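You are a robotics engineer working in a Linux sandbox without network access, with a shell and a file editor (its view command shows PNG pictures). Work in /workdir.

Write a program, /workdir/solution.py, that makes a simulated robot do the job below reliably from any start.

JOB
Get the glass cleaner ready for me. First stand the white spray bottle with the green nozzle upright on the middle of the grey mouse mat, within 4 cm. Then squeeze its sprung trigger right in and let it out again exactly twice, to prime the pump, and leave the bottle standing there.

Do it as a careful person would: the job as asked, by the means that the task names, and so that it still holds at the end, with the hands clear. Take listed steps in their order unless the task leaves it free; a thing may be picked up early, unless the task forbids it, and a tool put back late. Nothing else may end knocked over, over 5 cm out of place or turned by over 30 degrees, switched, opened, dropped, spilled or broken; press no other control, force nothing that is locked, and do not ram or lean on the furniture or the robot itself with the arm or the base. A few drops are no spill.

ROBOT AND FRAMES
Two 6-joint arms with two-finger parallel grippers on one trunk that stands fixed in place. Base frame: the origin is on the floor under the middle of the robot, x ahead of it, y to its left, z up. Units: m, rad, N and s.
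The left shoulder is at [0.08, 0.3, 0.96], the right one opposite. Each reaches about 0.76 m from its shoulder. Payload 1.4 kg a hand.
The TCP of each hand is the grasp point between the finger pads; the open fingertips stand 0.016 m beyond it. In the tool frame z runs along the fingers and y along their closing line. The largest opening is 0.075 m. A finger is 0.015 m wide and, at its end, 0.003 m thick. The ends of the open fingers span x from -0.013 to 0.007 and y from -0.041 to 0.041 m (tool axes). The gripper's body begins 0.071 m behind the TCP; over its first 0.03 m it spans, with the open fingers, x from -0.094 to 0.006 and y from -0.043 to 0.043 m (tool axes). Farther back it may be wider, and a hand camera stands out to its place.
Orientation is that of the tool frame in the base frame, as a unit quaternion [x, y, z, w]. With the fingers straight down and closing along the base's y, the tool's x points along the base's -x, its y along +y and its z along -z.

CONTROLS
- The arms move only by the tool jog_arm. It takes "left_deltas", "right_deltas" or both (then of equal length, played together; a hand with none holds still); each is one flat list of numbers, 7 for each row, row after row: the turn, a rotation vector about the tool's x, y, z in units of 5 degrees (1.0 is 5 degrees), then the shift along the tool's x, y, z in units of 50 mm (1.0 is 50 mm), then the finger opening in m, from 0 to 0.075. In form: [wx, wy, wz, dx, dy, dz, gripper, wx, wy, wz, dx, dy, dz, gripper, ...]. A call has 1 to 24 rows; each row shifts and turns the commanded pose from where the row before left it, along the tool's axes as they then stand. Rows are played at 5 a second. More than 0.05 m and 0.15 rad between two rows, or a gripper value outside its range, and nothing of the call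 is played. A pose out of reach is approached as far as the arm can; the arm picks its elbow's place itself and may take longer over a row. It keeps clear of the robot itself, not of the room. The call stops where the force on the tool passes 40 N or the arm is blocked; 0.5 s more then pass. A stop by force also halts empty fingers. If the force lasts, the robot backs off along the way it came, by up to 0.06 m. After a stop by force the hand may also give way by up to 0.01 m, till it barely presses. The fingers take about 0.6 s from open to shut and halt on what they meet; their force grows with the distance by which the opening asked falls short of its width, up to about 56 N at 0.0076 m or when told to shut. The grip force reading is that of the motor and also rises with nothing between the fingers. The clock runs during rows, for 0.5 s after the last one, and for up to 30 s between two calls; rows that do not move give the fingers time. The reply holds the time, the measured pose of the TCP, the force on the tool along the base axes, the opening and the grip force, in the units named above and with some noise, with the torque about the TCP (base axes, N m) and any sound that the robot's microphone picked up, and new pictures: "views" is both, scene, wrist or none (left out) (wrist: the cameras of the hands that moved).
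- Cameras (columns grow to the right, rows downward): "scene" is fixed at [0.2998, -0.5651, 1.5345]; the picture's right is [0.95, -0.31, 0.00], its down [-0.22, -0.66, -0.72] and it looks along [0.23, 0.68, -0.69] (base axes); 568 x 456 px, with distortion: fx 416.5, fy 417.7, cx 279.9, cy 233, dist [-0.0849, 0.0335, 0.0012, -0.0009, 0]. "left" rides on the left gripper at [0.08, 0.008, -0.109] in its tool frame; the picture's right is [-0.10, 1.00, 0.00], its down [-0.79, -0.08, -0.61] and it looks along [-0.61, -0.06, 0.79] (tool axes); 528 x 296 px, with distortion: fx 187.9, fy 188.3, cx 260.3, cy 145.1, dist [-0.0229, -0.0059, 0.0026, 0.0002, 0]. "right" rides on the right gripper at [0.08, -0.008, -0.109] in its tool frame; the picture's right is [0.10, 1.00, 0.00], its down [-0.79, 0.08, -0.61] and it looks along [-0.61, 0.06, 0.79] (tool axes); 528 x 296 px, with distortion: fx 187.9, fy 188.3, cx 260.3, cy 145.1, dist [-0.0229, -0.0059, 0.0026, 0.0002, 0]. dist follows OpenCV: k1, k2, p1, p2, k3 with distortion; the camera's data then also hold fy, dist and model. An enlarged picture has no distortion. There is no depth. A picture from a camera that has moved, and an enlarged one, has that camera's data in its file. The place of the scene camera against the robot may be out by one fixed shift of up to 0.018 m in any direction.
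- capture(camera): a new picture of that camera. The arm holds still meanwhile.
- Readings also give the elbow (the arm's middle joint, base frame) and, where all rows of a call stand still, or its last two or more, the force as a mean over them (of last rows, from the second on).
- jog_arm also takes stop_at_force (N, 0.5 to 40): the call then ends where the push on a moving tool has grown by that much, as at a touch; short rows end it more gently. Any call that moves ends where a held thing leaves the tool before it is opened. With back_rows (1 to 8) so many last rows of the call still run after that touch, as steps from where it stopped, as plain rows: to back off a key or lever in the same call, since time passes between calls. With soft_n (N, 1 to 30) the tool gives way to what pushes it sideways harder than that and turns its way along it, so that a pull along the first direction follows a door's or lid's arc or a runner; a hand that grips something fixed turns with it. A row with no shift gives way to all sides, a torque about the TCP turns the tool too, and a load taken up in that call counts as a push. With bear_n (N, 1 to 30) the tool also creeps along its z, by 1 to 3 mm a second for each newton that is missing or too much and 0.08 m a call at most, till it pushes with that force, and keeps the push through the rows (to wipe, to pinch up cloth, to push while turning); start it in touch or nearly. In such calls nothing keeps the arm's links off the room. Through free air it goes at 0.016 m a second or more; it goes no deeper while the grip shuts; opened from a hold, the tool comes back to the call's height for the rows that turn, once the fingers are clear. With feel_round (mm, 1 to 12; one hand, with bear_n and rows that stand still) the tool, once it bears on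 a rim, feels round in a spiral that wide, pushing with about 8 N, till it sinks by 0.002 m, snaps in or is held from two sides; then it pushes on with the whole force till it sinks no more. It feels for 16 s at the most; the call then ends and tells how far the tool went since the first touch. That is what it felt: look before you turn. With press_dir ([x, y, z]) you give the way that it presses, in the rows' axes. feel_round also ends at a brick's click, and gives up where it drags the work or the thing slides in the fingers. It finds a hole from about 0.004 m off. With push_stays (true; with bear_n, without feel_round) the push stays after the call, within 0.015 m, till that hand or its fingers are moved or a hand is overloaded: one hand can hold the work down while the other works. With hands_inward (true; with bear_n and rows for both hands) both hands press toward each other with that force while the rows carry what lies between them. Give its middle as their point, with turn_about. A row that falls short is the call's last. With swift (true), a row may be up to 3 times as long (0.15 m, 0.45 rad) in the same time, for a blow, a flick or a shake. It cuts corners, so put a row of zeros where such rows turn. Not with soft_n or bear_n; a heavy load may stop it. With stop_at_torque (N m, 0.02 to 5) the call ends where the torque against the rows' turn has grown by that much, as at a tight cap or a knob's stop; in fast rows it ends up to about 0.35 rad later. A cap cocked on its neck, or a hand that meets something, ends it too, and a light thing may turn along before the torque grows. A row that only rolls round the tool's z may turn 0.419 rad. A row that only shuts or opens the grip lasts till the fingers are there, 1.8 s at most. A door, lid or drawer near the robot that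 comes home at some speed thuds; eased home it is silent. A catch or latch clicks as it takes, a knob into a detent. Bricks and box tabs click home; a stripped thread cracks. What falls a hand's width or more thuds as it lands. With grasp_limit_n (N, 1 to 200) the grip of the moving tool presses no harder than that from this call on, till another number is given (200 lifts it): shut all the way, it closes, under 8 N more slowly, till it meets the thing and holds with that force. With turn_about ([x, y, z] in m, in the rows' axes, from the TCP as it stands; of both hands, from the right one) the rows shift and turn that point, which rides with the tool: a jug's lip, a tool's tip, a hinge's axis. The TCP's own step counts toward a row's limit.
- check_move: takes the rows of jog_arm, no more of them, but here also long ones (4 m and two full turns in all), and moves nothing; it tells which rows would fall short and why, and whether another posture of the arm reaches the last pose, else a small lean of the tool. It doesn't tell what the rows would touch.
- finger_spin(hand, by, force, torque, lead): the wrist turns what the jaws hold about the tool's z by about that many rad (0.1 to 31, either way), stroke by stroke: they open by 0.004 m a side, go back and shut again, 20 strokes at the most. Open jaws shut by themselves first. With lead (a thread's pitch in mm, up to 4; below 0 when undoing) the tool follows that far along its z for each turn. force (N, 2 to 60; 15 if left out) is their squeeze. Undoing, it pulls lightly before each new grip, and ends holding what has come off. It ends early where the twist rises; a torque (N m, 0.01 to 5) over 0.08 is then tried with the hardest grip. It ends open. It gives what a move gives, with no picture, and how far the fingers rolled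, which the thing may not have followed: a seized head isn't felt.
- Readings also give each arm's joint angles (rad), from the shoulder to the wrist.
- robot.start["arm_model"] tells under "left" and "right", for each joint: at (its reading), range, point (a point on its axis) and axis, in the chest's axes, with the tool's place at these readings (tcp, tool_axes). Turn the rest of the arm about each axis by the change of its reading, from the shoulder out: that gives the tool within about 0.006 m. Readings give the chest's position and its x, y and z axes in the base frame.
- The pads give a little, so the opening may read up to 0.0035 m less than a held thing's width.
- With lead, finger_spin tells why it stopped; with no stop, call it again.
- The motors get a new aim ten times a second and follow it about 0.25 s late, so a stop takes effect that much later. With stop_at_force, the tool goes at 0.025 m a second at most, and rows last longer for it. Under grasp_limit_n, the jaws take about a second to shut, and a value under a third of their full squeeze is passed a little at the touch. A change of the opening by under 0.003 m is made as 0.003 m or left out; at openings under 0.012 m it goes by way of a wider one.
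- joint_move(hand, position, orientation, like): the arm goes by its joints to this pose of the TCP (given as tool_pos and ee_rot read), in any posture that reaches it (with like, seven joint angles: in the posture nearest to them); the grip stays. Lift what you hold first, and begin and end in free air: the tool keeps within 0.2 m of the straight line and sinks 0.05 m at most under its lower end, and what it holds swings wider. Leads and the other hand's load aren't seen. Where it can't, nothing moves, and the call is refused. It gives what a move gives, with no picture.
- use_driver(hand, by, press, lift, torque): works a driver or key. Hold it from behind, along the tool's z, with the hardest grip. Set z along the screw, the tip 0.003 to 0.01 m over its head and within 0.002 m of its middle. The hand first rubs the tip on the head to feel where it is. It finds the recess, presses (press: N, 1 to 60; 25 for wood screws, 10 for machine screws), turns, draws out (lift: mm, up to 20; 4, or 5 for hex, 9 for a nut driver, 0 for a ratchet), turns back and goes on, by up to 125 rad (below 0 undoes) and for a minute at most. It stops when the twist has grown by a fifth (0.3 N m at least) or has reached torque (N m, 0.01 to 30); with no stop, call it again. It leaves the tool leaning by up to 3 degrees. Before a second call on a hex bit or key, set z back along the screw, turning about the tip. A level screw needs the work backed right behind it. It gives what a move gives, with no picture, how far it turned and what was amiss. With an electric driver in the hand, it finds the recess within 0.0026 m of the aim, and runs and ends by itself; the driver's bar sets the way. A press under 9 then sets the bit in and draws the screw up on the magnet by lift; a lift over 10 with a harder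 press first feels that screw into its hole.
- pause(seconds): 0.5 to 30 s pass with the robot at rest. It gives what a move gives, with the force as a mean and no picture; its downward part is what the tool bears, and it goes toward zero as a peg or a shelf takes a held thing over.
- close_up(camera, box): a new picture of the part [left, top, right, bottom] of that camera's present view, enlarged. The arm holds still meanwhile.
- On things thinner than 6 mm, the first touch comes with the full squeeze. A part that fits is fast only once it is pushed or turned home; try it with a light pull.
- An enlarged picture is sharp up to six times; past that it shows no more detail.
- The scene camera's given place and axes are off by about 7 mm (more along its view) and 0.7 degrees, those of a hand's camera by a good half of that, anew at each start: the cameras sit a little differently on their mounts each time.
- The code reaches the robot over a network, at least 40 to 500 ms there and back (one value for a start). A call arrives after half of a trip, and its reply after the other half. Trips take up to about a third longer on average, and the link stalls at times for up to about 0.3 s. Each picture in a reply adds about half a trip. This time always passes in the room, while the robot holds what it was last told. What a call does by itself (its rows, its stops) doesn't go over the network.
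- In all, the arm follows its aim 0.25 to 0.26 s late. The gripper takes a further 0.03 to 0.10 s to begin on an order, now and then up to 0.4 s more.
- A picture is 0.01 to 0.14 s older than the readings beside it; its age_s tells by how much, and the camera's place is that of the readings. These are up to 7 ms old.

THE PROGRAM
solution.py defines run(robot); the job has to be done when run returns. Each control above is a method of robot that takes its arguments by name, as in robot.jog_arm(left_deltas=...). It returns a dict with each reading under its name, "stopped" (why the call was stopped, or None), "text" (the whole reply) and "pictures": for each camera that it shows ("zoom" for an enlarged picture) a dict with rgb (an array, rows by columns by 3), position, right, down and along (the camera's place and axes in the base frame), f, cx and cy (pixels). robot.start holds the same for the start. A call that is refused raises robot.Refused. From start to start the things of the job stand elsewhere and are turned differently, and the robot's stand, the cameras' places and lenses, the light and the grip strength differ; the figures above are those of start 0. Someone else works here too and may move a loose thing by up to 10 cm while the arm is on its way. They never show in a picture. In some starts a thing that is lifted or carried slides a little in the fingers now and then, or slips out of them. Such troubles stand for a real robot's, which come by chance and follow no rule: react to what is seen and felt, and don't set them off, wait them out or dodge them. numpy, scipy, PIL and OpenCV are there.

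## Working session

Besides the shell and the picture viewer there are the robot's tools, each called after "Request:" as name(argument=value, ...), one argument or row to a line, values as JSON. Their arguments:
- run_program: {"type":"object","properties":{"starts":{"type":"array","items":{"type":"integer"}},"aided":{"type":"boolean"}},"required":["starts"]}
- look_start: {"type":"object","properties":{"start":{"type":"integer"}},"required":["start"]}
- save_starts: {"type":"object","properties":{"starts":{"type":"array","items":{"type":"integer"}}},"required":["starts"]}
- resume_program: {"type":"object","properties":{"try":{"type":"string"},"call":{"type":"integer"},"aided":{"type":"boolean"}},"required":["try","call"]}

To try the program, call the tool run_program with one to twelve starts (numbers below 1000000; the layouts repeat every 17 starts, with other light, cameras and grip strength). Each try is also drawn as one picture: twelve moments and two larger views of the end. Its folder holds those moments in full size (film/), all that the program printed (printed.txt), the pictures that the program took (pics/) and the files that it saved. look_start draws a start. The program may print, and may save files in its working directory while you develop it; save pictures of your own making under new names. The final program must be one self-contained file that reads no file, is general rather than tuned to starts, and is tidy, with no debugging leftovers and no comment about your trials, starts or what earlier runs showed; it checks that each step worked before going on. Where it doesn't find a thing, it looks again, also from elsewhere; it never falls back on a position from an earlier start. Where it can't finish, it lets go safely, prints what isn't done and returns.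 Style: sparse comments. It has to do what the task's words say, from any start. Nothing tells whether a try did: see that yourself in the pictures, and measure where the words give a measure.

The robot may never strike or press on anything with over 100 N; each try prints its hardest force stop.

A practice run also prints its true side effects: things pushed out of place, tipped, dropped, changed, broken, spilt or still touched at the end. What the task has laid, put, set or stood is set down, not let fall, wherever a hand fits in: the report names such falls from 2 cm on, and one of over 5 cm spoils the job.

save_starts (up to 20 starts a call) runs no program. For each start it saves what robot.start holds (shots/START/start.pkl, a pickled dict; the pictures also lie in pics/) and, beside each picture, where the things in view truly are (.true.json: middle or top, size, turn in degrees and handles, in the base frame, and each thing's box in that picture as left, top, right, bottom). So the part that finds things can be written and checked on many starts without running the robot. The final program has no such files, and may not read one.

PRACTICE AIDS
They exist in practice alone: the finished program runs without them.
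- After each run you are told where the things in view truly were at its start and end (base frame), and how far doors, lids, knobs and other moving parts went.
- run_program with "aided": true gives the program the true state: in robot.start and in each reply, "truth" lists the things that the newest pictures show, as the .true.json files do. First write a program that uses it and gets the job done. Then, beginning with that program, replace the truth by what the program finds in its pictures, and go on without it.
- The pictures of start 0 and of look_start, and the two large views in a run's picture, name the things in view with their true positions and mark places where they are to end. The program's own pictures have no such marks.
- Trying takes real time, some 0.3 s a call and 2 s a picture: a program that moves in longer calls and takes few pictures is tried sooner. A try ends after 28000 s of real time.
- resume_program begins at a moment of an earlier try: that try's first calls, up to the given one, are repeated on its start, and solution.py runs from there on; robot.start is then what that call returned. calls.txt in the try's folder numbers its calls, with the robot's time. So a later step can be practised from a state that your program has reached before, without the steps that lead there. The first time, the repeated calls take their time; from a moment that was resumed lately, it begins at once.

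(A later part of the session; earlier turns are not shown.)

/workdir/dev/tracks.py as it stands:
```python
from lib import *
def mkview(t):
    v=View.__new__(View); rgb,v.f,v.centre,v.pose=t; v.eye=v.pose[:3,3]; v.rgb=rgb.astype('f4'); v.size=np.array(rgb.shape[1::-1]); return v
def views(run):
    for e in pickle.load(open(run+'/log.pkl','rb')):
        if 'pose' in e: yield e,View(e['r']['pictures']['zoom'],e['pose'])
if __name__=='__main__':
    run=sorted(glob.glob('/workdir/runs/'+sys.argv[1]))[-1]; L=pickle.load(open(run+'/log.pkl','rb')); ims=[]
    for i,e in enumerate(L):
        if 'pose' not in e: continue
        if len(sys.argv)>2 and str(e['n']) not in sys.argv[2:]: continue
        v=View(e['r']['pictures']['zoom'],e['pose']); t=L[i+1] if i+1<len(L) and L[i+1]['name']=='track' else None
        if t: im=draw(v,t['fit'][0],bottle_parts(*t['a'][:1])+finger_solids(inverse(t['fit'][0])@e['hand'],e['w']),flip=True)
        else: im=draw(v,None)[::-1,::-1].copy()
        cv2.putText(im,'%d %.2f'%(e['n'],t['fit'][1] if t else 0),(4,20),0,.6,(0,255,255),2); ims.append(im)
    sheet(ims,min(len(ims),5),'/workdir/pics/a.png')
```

```bash
cd /workdir && cat runs/017_start0/spy.txt | cut -c1-200; echo; cat runs/017_start11/spy.txt | cut -c1-200
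```

```text
#1 t5 l n20 p [ 371.8  518.5 1038.4] F [ 2.3  0.7 -0.5] w75.0/75 f0   
#2   true [736.  59. 935.] yaw -63.0 tilt 0 trig -0.0
  fingers 0.95 [ 0.7 -0.9  2.6]
calibrated left True
#3 t11 r n20 p [ 373.5 -516.6 1037.3] F [ 2.2 -0.8  0.1] w75.0/75 f0   
#4   true [736.  59. 935.] yaw -63.0 tilt 0 trig -0.0
  fingers 0.98 [-0.9 -1.3  3. ]
calibrated right True
#5   true [736.  59. 935.] yaw -63.0 tilt 0 trig -0.0
  afar 0.84 [739.4  77.1 796. ] -63
  mat 0.99 [509.6 306.9 803.3] 72
plan left grip 70 from [739.4  77.1 796. ] -63 to [509.6 306.9 803.3] -43
#6 t20 l n24 p [573.9  70.3 984.5] F [-2.   1.   2.6] w55.9/56 f0   
#7 t22 l n2 p [572.4  60.8 984.2] F [-3.8  3.7  0.9] w55.9/56 f0   
#8   true [736.  59. 935.] yaw -63.0 tilt 0 trig -0.0
  near 0.76
  locate [731.2  58.8 825. ] -64 hand [ -71.8 -141.6  159.2] yaw 70.5 pitch -3.6 roll 1.5 lean [2.  0.1]
#9 t26 l n6 p [ 622.8   44.8 1011.1] F [-5.2  2.1  1.3] w55.9/56 f0   
#10   true [736.  59. 935.] yaw -63.0 tilt 0 trig -0.0
  track 0.85 hand [ -32.4 -100.5  191.3] yaw 69.0 pitch -3.4 roll 0.1 
  locate [726.8  61.7 820.5] -63 hand [ -32.4 -100.3  190.6] yaw 69.0 pitch -3.8 roll 0.3 lean [ 2.7 -0.3]
#11 t29 l n6 p [ 676.3   54.1 1007.1] F [-6.8  3.   1. ] w55.9/56 f0   
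#12   true [736.  59. 935.] yaw -63.0 tilt 0 trig -0.0
  track 0.67 hand [-18.6 -49.4 189.4] yaw 69.6 pitch -0.4 roll 1.0 
  locate [728.1  60.2 818.9] -62 hand [-18.5 -48.7 188.2] yaw 69.6 pitch -1.7 roll 1.2 lean [ 5.6 -1.1]
#13 t32 l n8 p [ 721.2   59.2 1002.3] F [-7.3  3.8  1.1] w55.9/56 f0   
#14   true [736.  59. 935.] yaw -63.0 tilt 0 trig -0.0
  track 0.58 hand [ -2.9  -9.7 174.9] yaw 71.2 pitch -4.2 roll -1.4 
  locate [731.1  60.7 827.4] -63 hand [ -3.1  -9.6 174.9] yaw 71.1 pitch -4.2 roll -1.2 lean [ 5.3 -1.8]
#15 t35 l n3 p [ 724.4   58.6 1004.2] F [-1.7 -0.2 -1.1] w55.9/56 f0   
#16   true [736.  59. 935.] yaw -63.0 tilt 0 trig -0.0
  track 0.54 hand [ -1.6  -5.6 177. ] yaw 69.2 pitch -3.4 roll 0.3 
  locate [730.1  59.7 827.2] -63 hand [ -1.6  -5.6 177. ] yaw 69.2 pitch -3.4 roll 0.3 lean [ 5.3 -1.9]
#17 t37 l n3 p [ 724.2   59.5 1004.8] F [ 3.  -2.9 -3.2] w55.9/56 f0   
#18   true [736.  59. 935.] yaw -63.0 tilt 0 trig -0.0
  track 0.53 hand [ -2.3  -5.4 176.7] yaw 69.4 pitch -3.2 roll 0.4 
  locate [730.   59.9 828.1] -63 hand [ -2.3  -5.3 176.7] yaw 69.4 pitch -3.2 roll 0.3 lean [ 5.4 -1.9]
#19 t40 l n3 p [ 723.8   59.3 1008.1] F [-0.7 -0.1 -1.2] w55.9/56 f0   
#20   true [736.  59. 935.] yaw -63.0 tilt 0 trig -0.0
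  track 0.48 hand [ -4.3  -5.3 179. ] yaw 70.1 pitch -3.3 roll 0.4 
  locate [730.5  57.9 829.1] -63 hand [ -4.3  -5.3 179. ] yaw 70.1 pitch -3.4 roll 0.4 lean [ 5.6 -2. ]
Traceback (most recent call last):
  File "solution.py", line 841, in run
    try: _run(Spy(robot))
         ~~~~^^^^^^^^^^^^
  File "solution.py", line 794, in run
    Job(robot).do()
    ~~~~~~~~~~~~~^^
  File "solution.py", line 787, in do
    self.carry(self.bottle, mat)
    ~~~~~~~~~~^^^^^^^^^^^^^^^^^^
  File "solution.py", line 751, in carry
    self.reach(hand, grip, NECK_OPENING)
    ~~~~~~~~~~^^^^^^^^^^^^^^^^^^^^^^^^^^
  File "solution.py", line 739, in reach
    raise Trouble("the hand does not get into place")
<run_path>.Trouble: the hand does not get into place


#1 t5 l n20 p [ 373.1  516.1 1037.9] F [2.7 1.9 0.2] w74.9/75 f0   
#2   true [729. -46. 935.] yaw -91.0 tilt 0 trig -0.0
  fingers 0.93 [-3.9 -4.   1. ]
calibrated left True
#3 t10 r n20 p [ 372.5 -518.4 1038.7] F [4.1 0.2 0.3] w74.9/75 f0   
#4   true [729. -46. 935.] yaw -91.0 tilt 0 trig -0.0
  fingers 1.00 [ 5.2 -1.6 -1.5]
calibrated right True
#5   true [729. -46. 935.] yaw -91.0 tilt 0 trig -0.0
  afar 0.83 [733.3 -59.9 801.3] -91
  mat 0.97 [585.8 152.6 802.7] 90
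plan right grip 90 from [733.3 -59.9 801.3] -91 to [585.8 152.6 802.7] -61
#6 t18 r n24 p [564.7 -66.7 989.4] F [-1.7 -2.  -0.1] w55.9/56 f0   
#7 t19 r n2 p [563.5 -55.5 988.9] F [-2.1 -3.   0.2] w55.9/56 f0   
#8   true [729. -46. 935.] yaw -91.0 tilt 0 trig -0.0
  near 0.81
  locate [739.7 -45.1 788.2] -92 hand [  17.7 -175.6  200.7] yaw 91.1 pitch -4.5 roll -1.9 lean [ 0.2 -1.4]
#9 t22 r n7 p [631.4 -38.9 978.6] F [-4.4 -3.7  1.1] w55.9/56 f0   
#10   true [729. -46. 935.] yaw -91.0 tilt 0 trig -0.0
  track 0.72 hand [  -1.1 -107.   184.9] yaw 90.1 pitch -6.0 roll -0.4 
  locate [738.4 -45.3 792.8] -93 hand [  -1.3 -107.2  185.8] yaw 90.1 pitch -5.5 roll -0.2 lean [-0.7 -2.1]
#11 t25 r n6 p [687.3 -41.9 978.3] F [-9.8 -5.5  1.9] w55.9/56 f0   
#12   true [729. -46. 935.] yaw -91.0 tilt 0 trig -0.0
  track 0.67 hand [  3.2 -49.8 184.1] yaw 91.2 pitch -4.5 roll -0.5 
  locate [737.3 -42.1 794.1] -94 hand [  3.1 -49.9 184.2] yaw 91.1 pitch -4.3 roll -0.4 lean [-1.  -2.6]
#13 t26 r n2 p [687.4 -42.6 980.4] F [-5.7 -3.2  1.5] w55.9/56 f0   
#14   true [729. -46. 935.] yaw -91.0 tilt 0 trig -0.0
  track 0.67 hand [  5.4 -48.9 185.7] yaw 89.7 pitch -4.4 roll -0.4 
  locate [736.6 -40.2 794.6] -93 hand [  5.3 -49.  185.8] yaw 89.7 pitch -4.3 roll -0.3 lean [-1.1 -2.7]
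#15 t28 r n2 p [684.9 -36.6 979.4] F [-5.9 -4.5  0.4] w55.9/56 f0   
#16   true [729. -46. 935.] yaw -91.0 tilt 0 trig -0.0
  track 0.69 hand [ -0.9 -51.2 184.7] yaw 89.8 pitch -3.8 roll 0.1 
  locate [736.  -40.4 794.7] -93 hand [ -0.9 -51.2 184.7] yaw 89.8 pitch -3.8 roll 0.0 lean [-1.1 -2.6]
#17 t30 r n8 p [725.3 -37.4 978.9] F [-7.7 -3.8  0.2] w55.9/56 f0   
#18   true [729. -46. 935.] yaw -91.0 tilt 0 trig -0.0
  track 0.54 hand [ -4.6 -14.  182.5] yaw 89.4 pitch -3.3 roll 0.9 
  locate [738.9 -42.6 796.5] -93 hand [ -4.5 -13.8 182.4] yaw 89.4 pitch -3.6 roll 0.7 lean [-0.5 -1.9]
#19 t32 r n3 p [732.4 -41.4 981.2] F [-6.5 -3.   0.8] w55.9/56 f0   
#20   true [729. -46. 935.] yaw -91.0 tilt 0 trig -0.0
  track 0.44 hand [ -0.4  -4.9 186.1] yaw 89.7 pitch -4.1 roll 0.6 
  locate [737.3 -42.1 795.1] -93 hand [ -0.4  -4.9 186.1] yaw 89.7 pitch -4.0 roll 0.6 lean [-0.8 -2. ]
#21 t33 r n2 p [733.7 -41.4 981.3] F [-11.1  -5.6   2.9] w30.2/0 f51 {'grasp_limit_n': 200}  
#22   true [729. -45. 935.] yaw -91.0 tilt 0 trig -0.0
  track 0.38 hand [ -0.3  -5.3 185.3] yaw 89.7 pitch -4.1 roll 0.4 
  held foot [737.3 -42.1 795.1] tilt [ 0. -0.] off [0. 0. 0.]
#23 t35 r n5 p [733.9 -40.9 982.8] F [-11.1  -6.2  -1. ] w30.2/0 f52   
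#24 t41 r n24 p [589.3 166.1 989.2] F [ 1.1 -0.3  0.1] w30.2/0 f52   
#25   true [585. 160. 940.] yaw -60.0 tilt 4 trig -0.0
  track 0.23 hand [  1.5  -2.6 183.8] yaw 102.8 pitch -5.3 roll -1.7 
  held foot [590.9 165.4 803. ] tilt [0.6 0.6] off [-1.5  4.6 36.1]
#26 t43 r n5 p [590.2 163.2 987.8] F [-0.5 -0.2 -0.9] w30.2/0 f52   
#27 t44 r n2 p [591.2 162.9 987.5] F [-4.3 -3.   2.7] w30.2/0 f52   
#28   true [586. 159. 939.] yaw -60.0 tilt 4 trig -0.0
  track 0.22 hand [  2.   -2.9 183. ] yaw 105.3 pitch -5.7 roll -2.4 
  held foot [594.4 164.5 801.3] tilt [ 0.1 -0.1] off [0.2 1.3 0.3]
#29   true [586. 159. 939.] yaw -60.0 tilt 4 trig -0.0
  afar 0.74 [594.9 150.6 797.7] -59
  mat 0.39 [450.6 133.1 803. ] 0
#30 t50 r n8 p [591.2 163.3 986.6] F [-2.9 -2.3  0.7] w56.2/56 f0   
#31   true [578. 154. 938.] yaw -62.0 tilt 0 trig -0.0
  track 0.13 hand [  0.2  -5.9 184.3] yaw 94.9 pitch -6.7 roll 1.2 
  near 0.00
Traceback (most recent call last):
  File "solution.py", line 841, in run
    try: _run(Spy(robot))
         ~~~~^^^^^^^^^^^^
  File "solution.py", line 794, in run
    Job(robot).do()
    ~~~~~~~~~~~~~^^
  File "solution.py", line 787, in do
    self.carry(self.bottle, mat)
    ~~~~~~~~~~^^^^^^^^^^^^^^^^^^
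  File "solution.py", line 764, in carry
    self.bottle = hand.locate(hand.pose @ held, 0.02)
                  ~~~~~~~~~~~^^^^^^^^^^^^^^^^^^^^^^^^
  File "solution.py", line 824, in g
    r = f(*a, **k); show(r, *a, **k); return r
  File "solution.py", line 657, in locate
    raise Trouble(f"the {self.side} camera does not see the bottle")
<run_path>.Trouble: the right camera does not see the bottle
```

```bash
cd /workdir/dev && python3 tracks.py '017_start0' && cp ../pics/a.png ../pics/a0.png && python3 tracks.py '017_start11' && cp ../pics/a.png ../pics/a11.png; ls ../runs/017_start0 ../runs/017_start0/pics | head -50
```

```text
../runs/017_start0:
calls.txt
film
film.png
log.pkl
pics
printed.txt
solution.py
spy.txt

../runs/017_start0/pics:
000_left.json
000_left.png
000_right.json
000_right.png
000_scene.json
000_scene.png
002_zoom.json
002_zoom.png
006_zoom.json
006_zoom.png
007_scene.json
007_scene.png
011_zoom.json
011_zoom.png
014_zoom.json
014_zoom.png
016_zoom.json
016_zoom.png
019_zoom.json
019_zoom.png
021_zoom.json
021_zoom.png
023_zoom.json
023_zoom.png
026_zoom.json
026_zoom.png
```

View /workdir/pics/a0.png

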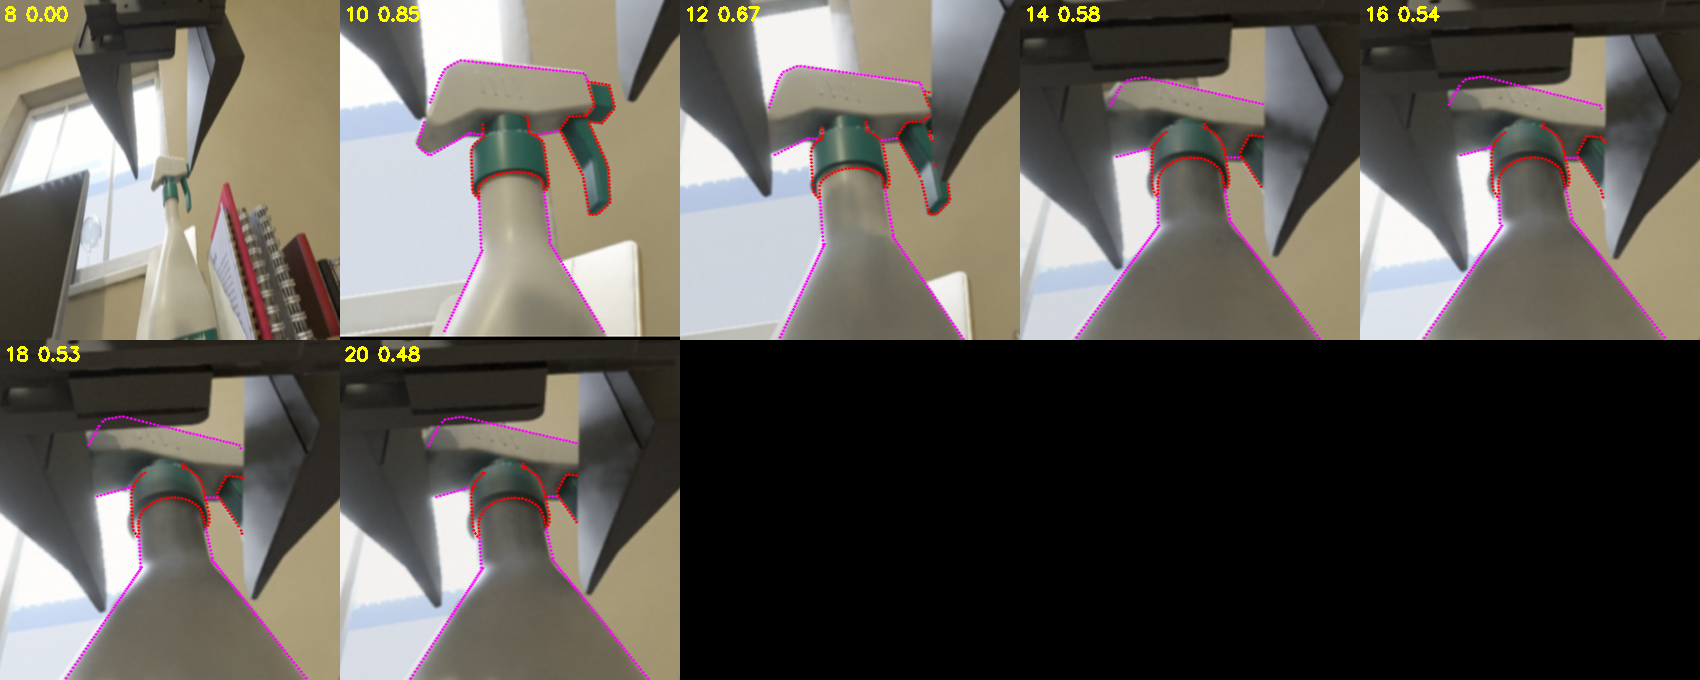

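View /workdir/pics/a11.png

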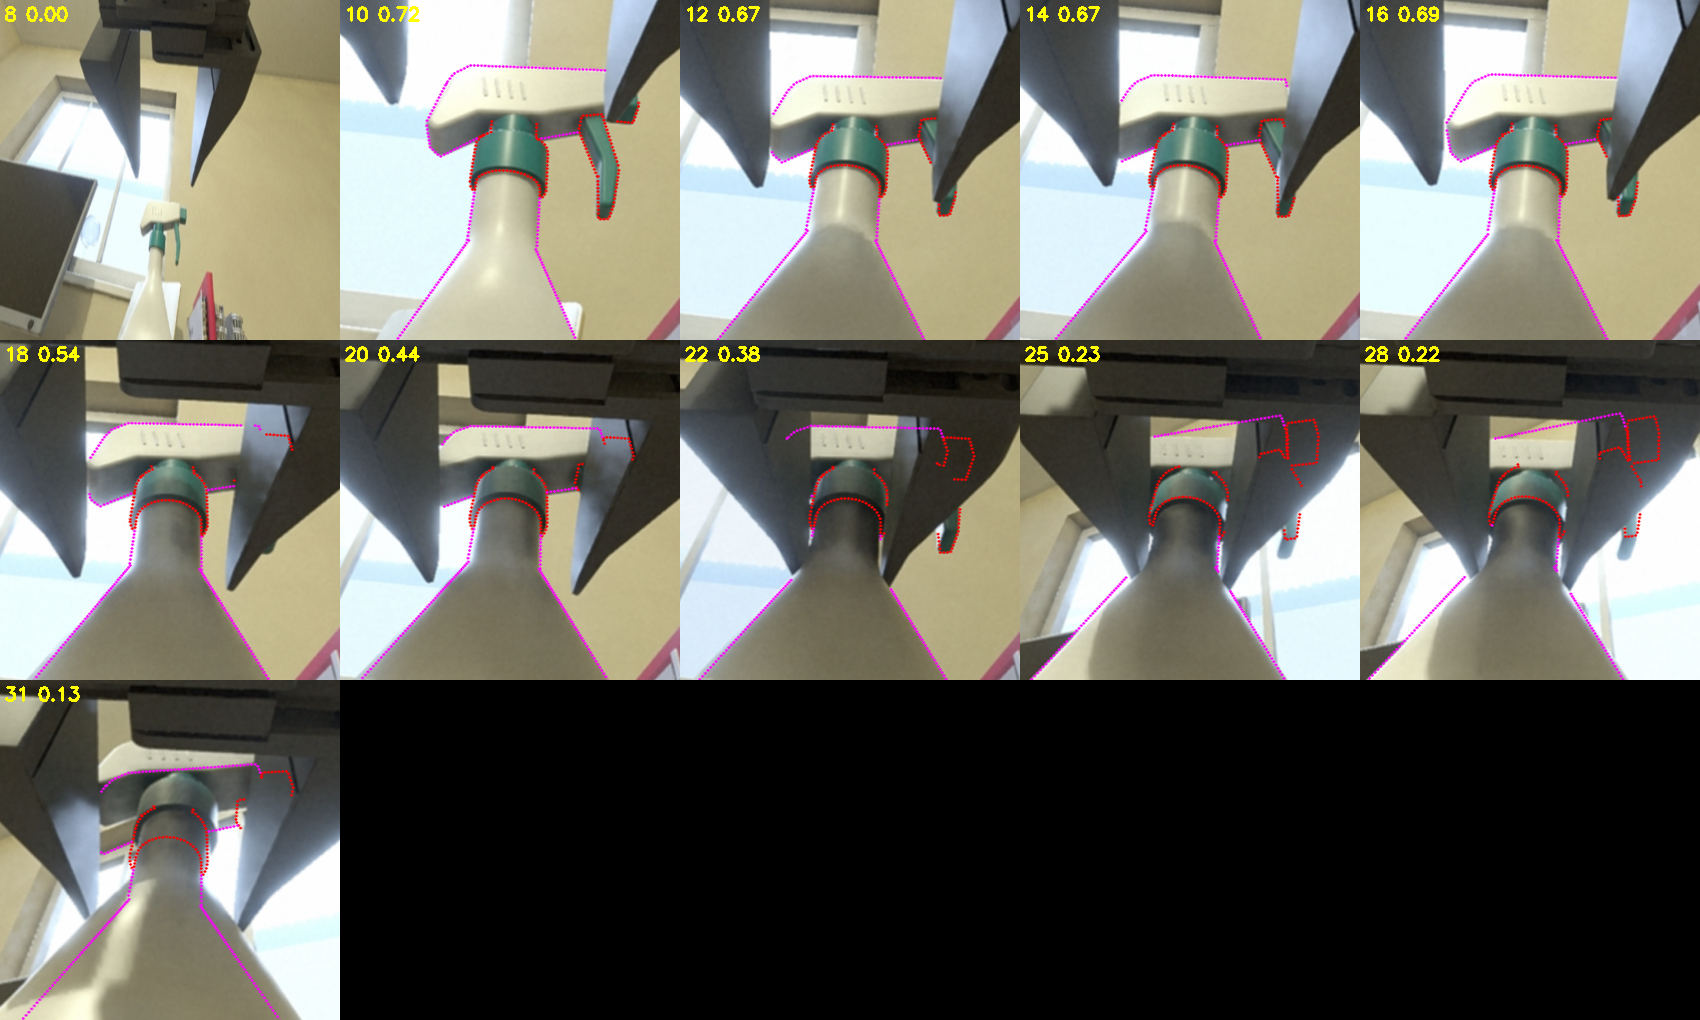

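```bash
cd /workdir/dev && cat fitmodel.py; for s in 14 3 6 9; do python3 tracks.py "017_start$s" && cp ../pics/a.png ../pics/a$s.png; done; grep -v "true\|fingers\|calib" ../runs/017_start14/spy.txt | cut -c1-170 | head -40;  grep -v "fingers\|calib" ../runs/017_start6/spy.txt | cut -c1-170
```

```text
from lib import *
import lib
fits=[f for f in pickle.load(open('fits.pkl','rb')) if f[1] is not None and abs(perr(f[1],f[2])[5])<10 and np.linalg.norm(perr(f[1],f[2])[:3])<45]
o=pickle.load(open('../runs/003_start1/zoom.pkl','rb')); tr=truth_pose(dict(yaw=174,centre=[0.654,-0.092,0.935]))
for k in (0,1):
    p=o[k]['pictures']['zoom']; fits.append((p,bottle_from_afar(View(p))[0],tr,'far'))
views=[View(f[0]) for f in fits]; poses=[f[1] for f in fits]
P=dict(PARAMS); names=[k for k in P if k not in ('s0','sa0','sb0')]; P0=np.array([P[k] for k in names],float)
def support(part,view,pose,px,n):
    return ((view.project(apply(pose,part.points))[None]-px[:,None])*n[:,None]).sum(-1).max(1)
for it in range(7):
    parts=parts_from(P); pert=[parts_from({**P,k:P[k]+.2}) for k in names]
    H=np.eye(len(names))/2.**2; g=(P0-np.array([P[k] for k in names]))/2.**2; rs=[]
    for i,(v,f) in enumerate(zip(views,fits)):
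        spread=np.array([.012]*3+[3*DEG]*3) if f[3]=='near' else np.array([.012]*3+[.7*DEG]*3)
        poses[i],mk=refine_bottle(v,poses[i],f[2],spread,parts,rough=False); T=poses[i]
        pts,n,side,w=silhouette(parts,v,T); px=v.project(apply(T,pts)); sc=v.scale(apply(T,COLLAR))
        off,cl=find_edges(v,px,n,side,max(4,int(2.5*MM*sc)))
        S=np.array([support(p,v,T,px,n) for p in parts])
        ins=np.array([np.abs((pts@p.planes[:,:3].T+p.planes[:,3]).max(1)) for p in parts])
        own=(np.abs(S)+ins*sc).argmin(0)
        Jp=np.zeros((len(px),len(names)))
        for j,pp in enumerate(pert):
            for a,(p,q) in enumerate(zip(parts,pp)):
                if p.points.shape!=q.points.shape or not np.allclose(p.points,q.points):
                    m=own==a
                    if m.any(): Jp[m,j]=(support(q,v,T,px[m],n[m])-S[a,m])/.2
        W=apply(T,pts); sl=np.stack([((v.project(W+1e-5*e)-px)*n).sum(1) for e in np.eye(3)],1)/1e-5
        J=np.hstack([sl,np.cross(W-apply(T,COLLAR),sl)])
        ww=.3*cl/(1+(off/(.7*MM*sc))**2)
        drift=np.r_[apply(f[2],COLLAR)-apply(T,COLLAR),rotvec(f[2][:3,:3]@T[:3,:3].T)]
        A=(J.T*ww)@J+np.diag(spread**-2.); B=(J.T*ww)@Jp; ga=(J.T*ww)@off+drift/spread**2
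        H+=(Jp.T*ww)@Jp-B.T@np.linalg.solve(A,B); g+=(Jp.T*ww)@off-B.T@np.linalg.solve(A,ga); rs.append(mk)
    # the head's top is at 270
    j=names.index('dh'); H[j,j]+=100; g[j]+=100*(269.7-P['dh'])
    d=np.linalg.solve(H+np.eye(len(names))*.5,g)
    for k,x in zip(names,d): P[k]=float(P[k]+x)
    print(it,np.mean(rs),np.abs(d).max())
print({k:round(v,1) for k,v in P.items()}); json.dump(P,open('params.json','w'))
for kind in ('near','far'):
    E=np.array([np.r_[perr(p,f[2]),1000*(np.linalg.norm(apply(p,COLLAR)-v.eye)-np.linalg.norm(apply(f[2],COLLAR)-v.eye))] for p,f,v in zip(poses,fits,views) if f[3]==kind]); print(kind,len(E),E.mean(0),E.std(0))
sheet([draw(v,p,parts_from(P),flip=f[3]=='near',out=420) for v,p,f in list(zip(views,poses,fits))[::-8]][:8],4,'../pics/a.png')
#1 t5 l n21 p [ 372.2  518.2 1038.1] F [2.7 0.8 0.9] w75.0/75 f0   
#3 t11 r n20 p [ 373.  -515.9 1038.4] F [ 2.4 -1.6 -0.6] w75.0/75 f0   
  afar 0.88 [748.2 -35.2 803. ] 49
  mat 0.98 [515.3 233.9 803.2] 79
plan right grip -15 from [748.2 -35.2 803. ] 49 to [515.3 233.9 803.2] 59
#6 t19 r n21 p [ 607.7 -134.1  993.3] F [-6.6 -1.7  1.7] w56.0/56 f0   
  near 0.62
  locate [753.1 -22.5 824.4] 51 hand [-178.5   41.6  168.9] yaw -17.1 pitch -3.6 roll -1.0 lean [ 1.1 -0.2]
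#8 t24 r n7 p [ 665.1  -84.5 1011.3] F [-6.7 -3.1  0.6] w56.0/56 f0   
  track 0.71 hand [-91.6  24.5 196.7] yaw -13.4 pitch -3.5 roll -1.5 
  locate [743.5 -31.4 815.2] 49 hand [-91.4  24.6 196.1] yaw -13.4 pitch -3.9 roll -1.2 lean [ 1.8 -1.2]
#10 t26 r n5 p [ 700.5  -59.8 1001. ] F [-6.6 -1.5  0.8] w56.0/56 f0   
  track 0.54 hand [-55.1  17.5 179.5] yaw -15.2 pitch -2.9 roll 0.9 
  locate [749.2 -29.1 821.8] 50 hand [-55.   17.4 179.2] yaw -15.2 pitch -3.1 roll 0.8 lean [ 2.7 -0.8]
#12 t29 r n2 p [ 707.9  -58.5 1004.5] F [-4.3 -2.2  2.3] w56.0/56 f0   
  track 0.52 hand [-48.3  14.  183.2] yaw -15.8 pitch -3.4 roll 0.8 
  locate [749.4 -30.2 821.3] 50 hand [-48.2  13.9 183.2] yaw -15.8 pitch -3.4 roll 0.8 lean [ 2.8 -0.7]
#14 t32 r n8 p [ 743.3  -34.3 1008.6] F [-10.   -4.1   0.6] w56.0/56 f0   
  track 0.20 hand [ -2.3   0.5 189.5] yaw -14.9 pitch -5.6 roll -0.9 
  locate [745.3 -32.9 819.1] 50 hand [ -2.4   0.6 189.5] yaw -15.0 pitch -5.4 roll -0.8 lean [ 2. -1.]
#16 t34 r n3 p [741.5 -35.1 994.6] F [ 5.3  1.7 -0.3] w56.0/56 f0   
  track 0.24 hand [ -9.    2.6 168.1] yaw -15.3 pitch -3.8 roll -0.3 
  locate [749.3 -29.8 826.5] 50 hand [ -9.1   2.6 168.1] yaw -15.3 pitch -3.7 roll -0.3 lean [ 1.6 -1.1]
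#18 t37 r n4 p [ 742.7  -33.4 1002.6] F [-7.3 -2.4 -0.7] w56.0/56 f0   
  track 0.19 hand [ -5.6   2.8 177.9] yaw -15.4 pitch -2.8 roll -0.0 
  locate [748.4 -30.8 824.7] 51 hand [ -5.6   2.8 177.9] yaw -15.4 pitch -2.8 roll 0.0 lean [ 1.6 -1.3]
#20 t40 r n3 p [ 742.7  -34.6 1004.8] F [-1.2  0.3 -1. ] w56.0/56 f0   
  track 0.16 hand [  4.8   0.8 196.4] yaw -14.7 pitch -5.5 roll 1.7 
  locate [740.3 -38.6 808.4] 51 hand [  4.6   0.7 196.4] yaw -14.7 pitch -4.9 roll 1.3 lean [-0. -0.]
Traceback (most recent call last):
  File "solution.py", line 841, in run
    try: _run(Spy(robot))
         ~~~~^^^^^^^^^^^^
  File "solution.py", line 794, in run
    Job(robot).do()
    ~~~~~~~~~~~~~^^
  File "solution.py", line 787, in do
    self.carry(self.bottle, mat)
    ~~~~~~~~~~^^^^^^^^^^^^^^^^^^
  File "solution.py", line 751, in carry
#1 t5 l n20 p [ 372.3  517.8 1038.5] F [ 3.4  0.4 -1.2] w75.0/75 f0   
#2   true [ 752. -185.  935.] yaw 94.0 tilt 0 trig -0.0
#3 t10 r n20 p [ 373.3 -517.5 1038.6] F [ 4.  -1.2 -0.3] w75.0/75 f0   
#4   true [ 752. -185.  935.] yaw 94.0 tilt 0 trig -0.0
#5   true [ 752. -185.  935.] yaw 94.0 tilt 0 trig -0.0
  afar 0.83 [ 757.  -193.9  800.7] 93
  mat 0.87 [451.5 -43.6 803.1] 91
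plan right grip -95 from [ 757.  -193.9  800.7] 93 to [451.5 -43.6 803.1] 103
#6 t19 r n20 p [ 586.5 -192.4  988.7] F [-5.1 -2.4  2.3] w55.9/56 f0   
#7   true [ 752. -185.  935.] yaw 94.0 tilt 0 trig -0.0
  near 0.74
  locate [ 760.3 -185.8  792.7] 95 hand [  7.2 173.7 196. ] yaw -96.5 pitch -2.7 roll 2.0 lean [1.8 2.3]
#8 t22 r n7 p [ 653.1 -180.9  982.4] F [-2.2 -1.4  2.7] w55.9/56 f0   
#9   true [ 752. -185.  935.] yaw 94.0 tilt 0 trig -0.0
  track 0.69 hand [ 12.7 104.  182.8] yaw -93.6 pitch -6.4 roll 0.1 
  locate [ 757.9 -187.5  798.7] 93 hand [ 12.8 104.3 183.7] yaw -93.6 pitch -6.0 roll 0.2 lean [0.4 2. ]
#10 t24 r n5 p [ 705.8 -186.5  985.2] F [-7.8 -1.8  0. ] w55.9/56 f0   
#11   true [ 752. -185.  935.] yaw 94.0 tilt 0 trig -0.0
  track 0.63 hand [  4.7  51.9 186.3] yaw -94.5 pitch -3.8 roll 0.0 
  locate [ 757.8 -188.6  799.1] 93 hand [  4.6  51.8 186.1] yaw -94.5 pitch -4.0 roll -0.1 lean [0.9 2.2]
#12 t26 r n8 p [ 750.9 -187.5  984.9] F [-7.3 -2.   0.8] w55.9/56 f0   
#13   true [ 752. -185.  935.] yaw 94.0 tilt 0 trig -0.0
  track 0.49 hand [  1.    1.3 189.1] yaw -95.4 pitch -5.2 roll 0.4 
  locate [ 752.4 -188.4  795.7] 93 hand [  1.    1.4 189.2] yaw -95.4 pitch -4.9 roll 0.3 lean [0.1 2.5]
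#14 t28 r n3 p [ 748.1 -188.3  972.8] F [ 2.5  1.4 -0.7] w55.9/56 f0   
#15   true [ 752. -185.  935.] yaw 94.0 tilt 0 trig -0.0
  track 0.51 hand [  0.4   4.  176.8] yaw -95.1 pitch -3.5 roll -0.0 
  locate [ 752.2 -188.4  796. ] 93 hand [  0.4   4.1 176.8] yaw -95.1 pitch -3.4 roll -0.0 lean [-0.1  2.4]
#16 t29 r n3 p [ 745.5 -188.7  968.5] F [ 7.2  1.8 -2.1] w55.9/56 f0   
#17   true [ 752. -185.  935.] yaw 94.0 tilt 0 trig -0.0
  track 0.52 hand [ -0.1   6.7 172.7] yaw -95.1 pitch -3.0 roll -0.3 
  locate [ 752.2 -188.2  795.8] 93 hand [ -0.1   6.7 172.7] yaw -95.1 pitch -2.9 roll -0.3 lean [-0.2  2.4]
#18 t31 r n3 p [ 744.7 -188.7  982.2] F [ 4.5  0.6 -1.5] w55.9/56 f0   
#19   true [ 752. -185.  935.] yaw 94.0 tilt 0 trig -0.0
  track 0.53 hand [ -0.4  10.2 182.8] yaw -94.8 pitch -3.7 roll -0.2 
  locate [ 754.8 -187.8  799.4] 93 hand [ -0.4  10.1 182.8] yaw -94.8 pitch -3.8 roll -0.2 lean [0.  2.3]
#20 t32 r n2 p [ 744.8 -187.8  982.8] F [ 5.   1.4 -1.2] w30.8/0 f58 {'grasp_limit_n': 200}  
#21   true [ 752. -185.  935.] yaw 94.0 tilt 0 trig -0.0
  track 0.43 hand [  1.4  17.9 174.7] yaw -94.7 pitch -2.1 roll -1.0 
  held foot [ 754.8 -187.8  799.4] tilt [ 0. -0.] off [0. 0. 0.]
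#22 t34 r n5 p [ 744.7 -188.3  984.6] F [ 3.2  0.6 -3.9] w30.8/0 f58   
#23 t40 r n24 p [438.7 -45.5 986.5] F [-1.3  0.1  1.3] w30.8/0 f58   
#24   true [444. -45. 939.] yaw 103.0 tilt 3 trig -0.0
  track 0.40 hand [  1.6  14.9 177.1] yaw -96.0 pitch -4.1 roll -0.4 
  held foot [447.  -48.7 803.1] tilt [0.5 1.5] off [ 3.3  9.1 23.2]
#25 t42 r n4 p [436.2 -50.7 985.3] F [ 1.5  4.1 -2.4] w30.6/0 f58   
#26 t42 r n2 p [434.8 -52.2 984.5] F [ 1.1  1.5 -1.3] w30.6/0 f58   
#27   true [440. -49. 938.] yaw 103.0 tilt 0 trig -0.0
  track 0.38 hand [  1.8  17.4 174.6] yaw -96.8 pitch -2.7 roll -0.2 
  held foot [444.4 -50.4 801.1] tilt [ 0.1 -0.1] off [ 0.7 -0.1  0.8]
#28   true [440. -49. 938.] yaw 103.0 tilt 0 trig -0.0
  afar 0.78 [450.6 -51.6 802.2] 103
  mat 0.59 [449.5 -44.  803.4] 91
#29 t49 r n8 p [434.9 -52.  984.8] F [ 0.1  0.5 -0.3] w55.9/56 f0   
#30   true [440. -50. 938.] yaw 103.0 tilt 0 trig -0.0
  track 0.35 hand [  1.9   8.2 183.8] yaw -95.7 pitch -4.9 roll -0.8 
  locate [443.7 -52.1 800.9] 103 hand [  2.1   8.5 183.9] yaw -95.7 pitch -4.4 roll -0.5 lean [-0.7  1.4]
#31 t52 r n10 p [317.5 -66.8 986.9] F [ 2.6  2.6 -1.7] w55.9/56 f0   
#32 t58 r n24 p [ 354.2 -395.1 1285.8] F [ 0.4 -1.4 -0.2] w55.9/56 f0   
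#33 t61 r n15 p [ 367.4 -519.7 1044.3] F [0.3 1.1 2.9] w55.9/56 f0   
#34   true [440. -50. 938.] yaw 103.0 tilt 0 trig -0.0
  afar 0.80 [449.5 -52.1 802.2] 103
  mat 0.59 [366.7 -44.2 803. ] 89
#35 t70 r n24 p [ 326.4 -207.7 1269. ] F [ 2.  -1.6  4.4] w75.0/75 f0   
#36 t74 r n15 p [ 289.9  -72.8 1002.5] F [-0.1 -0.3  3.3] w75.0/75 f0   
#37   true [440. -50. 938.] yaw 103.0 tilt 0 trig -0.0
  near 0.70
  locate [445.6 -49.9 803. ] 102 hand [ 10.8 157.  199.5] yaw -90.2 pitch -5.6 roll 1.0 lean [-0.9  1.1]
#38 t78 r n6 p [339.6 -58.9 998.4] F [-1.9 -1.9  3.1] w75.0/75 f0   
#39   true [440. -50. 938.] yaw 103.0 tilt 0 trig -0.0
  track 0.69 hand [ 14.9 106.2 195.3] yaw -89.7 pitch -4.4 roll -0.7 
  locate [446.5 -51.1 803.5] 102 hand [ 14.9 106.1 194.9] yaw -89.7 pitch -4.6 roll -0.7 lean [-0.5  1.2]
#40 t80 r n6 p [ 396.6  -46.1 1002.5] F [-3.7 -1.5  1.1] w75.0/75 f0   
#41   true [440. -50. 938.] yaw 103.0 tilt 0 trig -0.0
  track 0.45 hand [ 15.9  47.2 199.3] yaw -91.1 pitch -5.0 roll 0.2 
  locate [446.2 -50.8 803.4] 103 hand [ 15.9  47.2 199.1] yaw -91.1 pitch -5.1 roll 0.2 lean [-0.4  1.4]
#42 t82 r n8 p [ 440.3  -36.  1001.5] F [-3.7 -1.3  0.4] w75.0/75 f0   
#43   true [440. -50. 938.] yaw 103.0 tilt 0 trig -0.0
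  track 0.25 hand [ 15.9   2.4 197.4] yaw -89.2 pitch -5.3 roll 0.1 
  locate [446.1 -51.  804.1] 102 hand [ 15.9   2.4 197.4] yaw -89.2 pitch -5.3 roll 0.1 lean [-0.5  1.5]
#44 t84 r n3 p [ 440.7  -36.5 1001.6] F [-2.4 -2.4  0.2] w63.9/64 f0   
#45 t86 r n7 p [ 444.2  -41.3 1001.5] F [-1.7  0.6  0.1] w52.4/40 f52   
#46   true [441. -49. 939.] yaw 103.0 tilt 1 trig 20.0
#47 t88 r n7 p [442.3 -37.3 998.9] F [-1.5 -0.2  1.1] w74.5/75 f0   
#48   true [439. -50. 938.] yaw 105.0 tilt 0 trig -0.0
  track 0.26 hand [ 13.2  -1.1 194.6] yaw -92.3 pitch -4.5 roll 0.1 
  locate [444.8 -50.3 804.3] 106 hand [ 13.2  -1.2 194.6] yaw -92.3 pitch -4.6 roll 0.0 lean [-0.3  1.9]
#49 t90 r n3 p [441.9 -36.2 998.1] F [-0.7 -2.   3.2] w63.7/64 f0   
#50 t92 r n7 p [444.9 -41.3 998.3] F [0.3 1.  0.1] w51.7/40 f58   
#51   true [438. -50. 938.] yaw 105.0 tilt 0 trig 20.0
#52 t95 r n7 p [443.1 -37.8 996.9] F [-0.5 -1.9  1.2] w75.0/75 f0   
#53   true [438. -50. 938.] yaw 106.0 tilt 0 trig -0.0
  track 0.27 hand [ 11.3  -2.3 191.3] yaw -92.9 pitch -3.5 roll 0.1 
  locate [444.  -49.3 805.6] 107 hand [ 11.2  -2.4 191.3] yaw -92.9 pitch -3.8 roll -0.0 lean [0.2 2.3]
#54 t98 r n10 p [328.4 -62.1 996.6] F [ 2.2  0.9 -2.8] w75.0/75 f0   
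#55 t103 r n24 p [ 355.  -391.8 1287.9] F [2.7 1.5 3.4] w75.0/75 f0   
#56 t107 r n15 p [ 367.2 -519.7 1044.6] F [0.1 0.7 3.7] w75.0/75 f0   
#57   true [438. -50. 938.] yaw 106.0 tilt 0 trig -0.0
  afar 0.82 [447.4 -52.8 802.1] 107
  mat 0.59 [358.8 -41.4 803.1] 84
```

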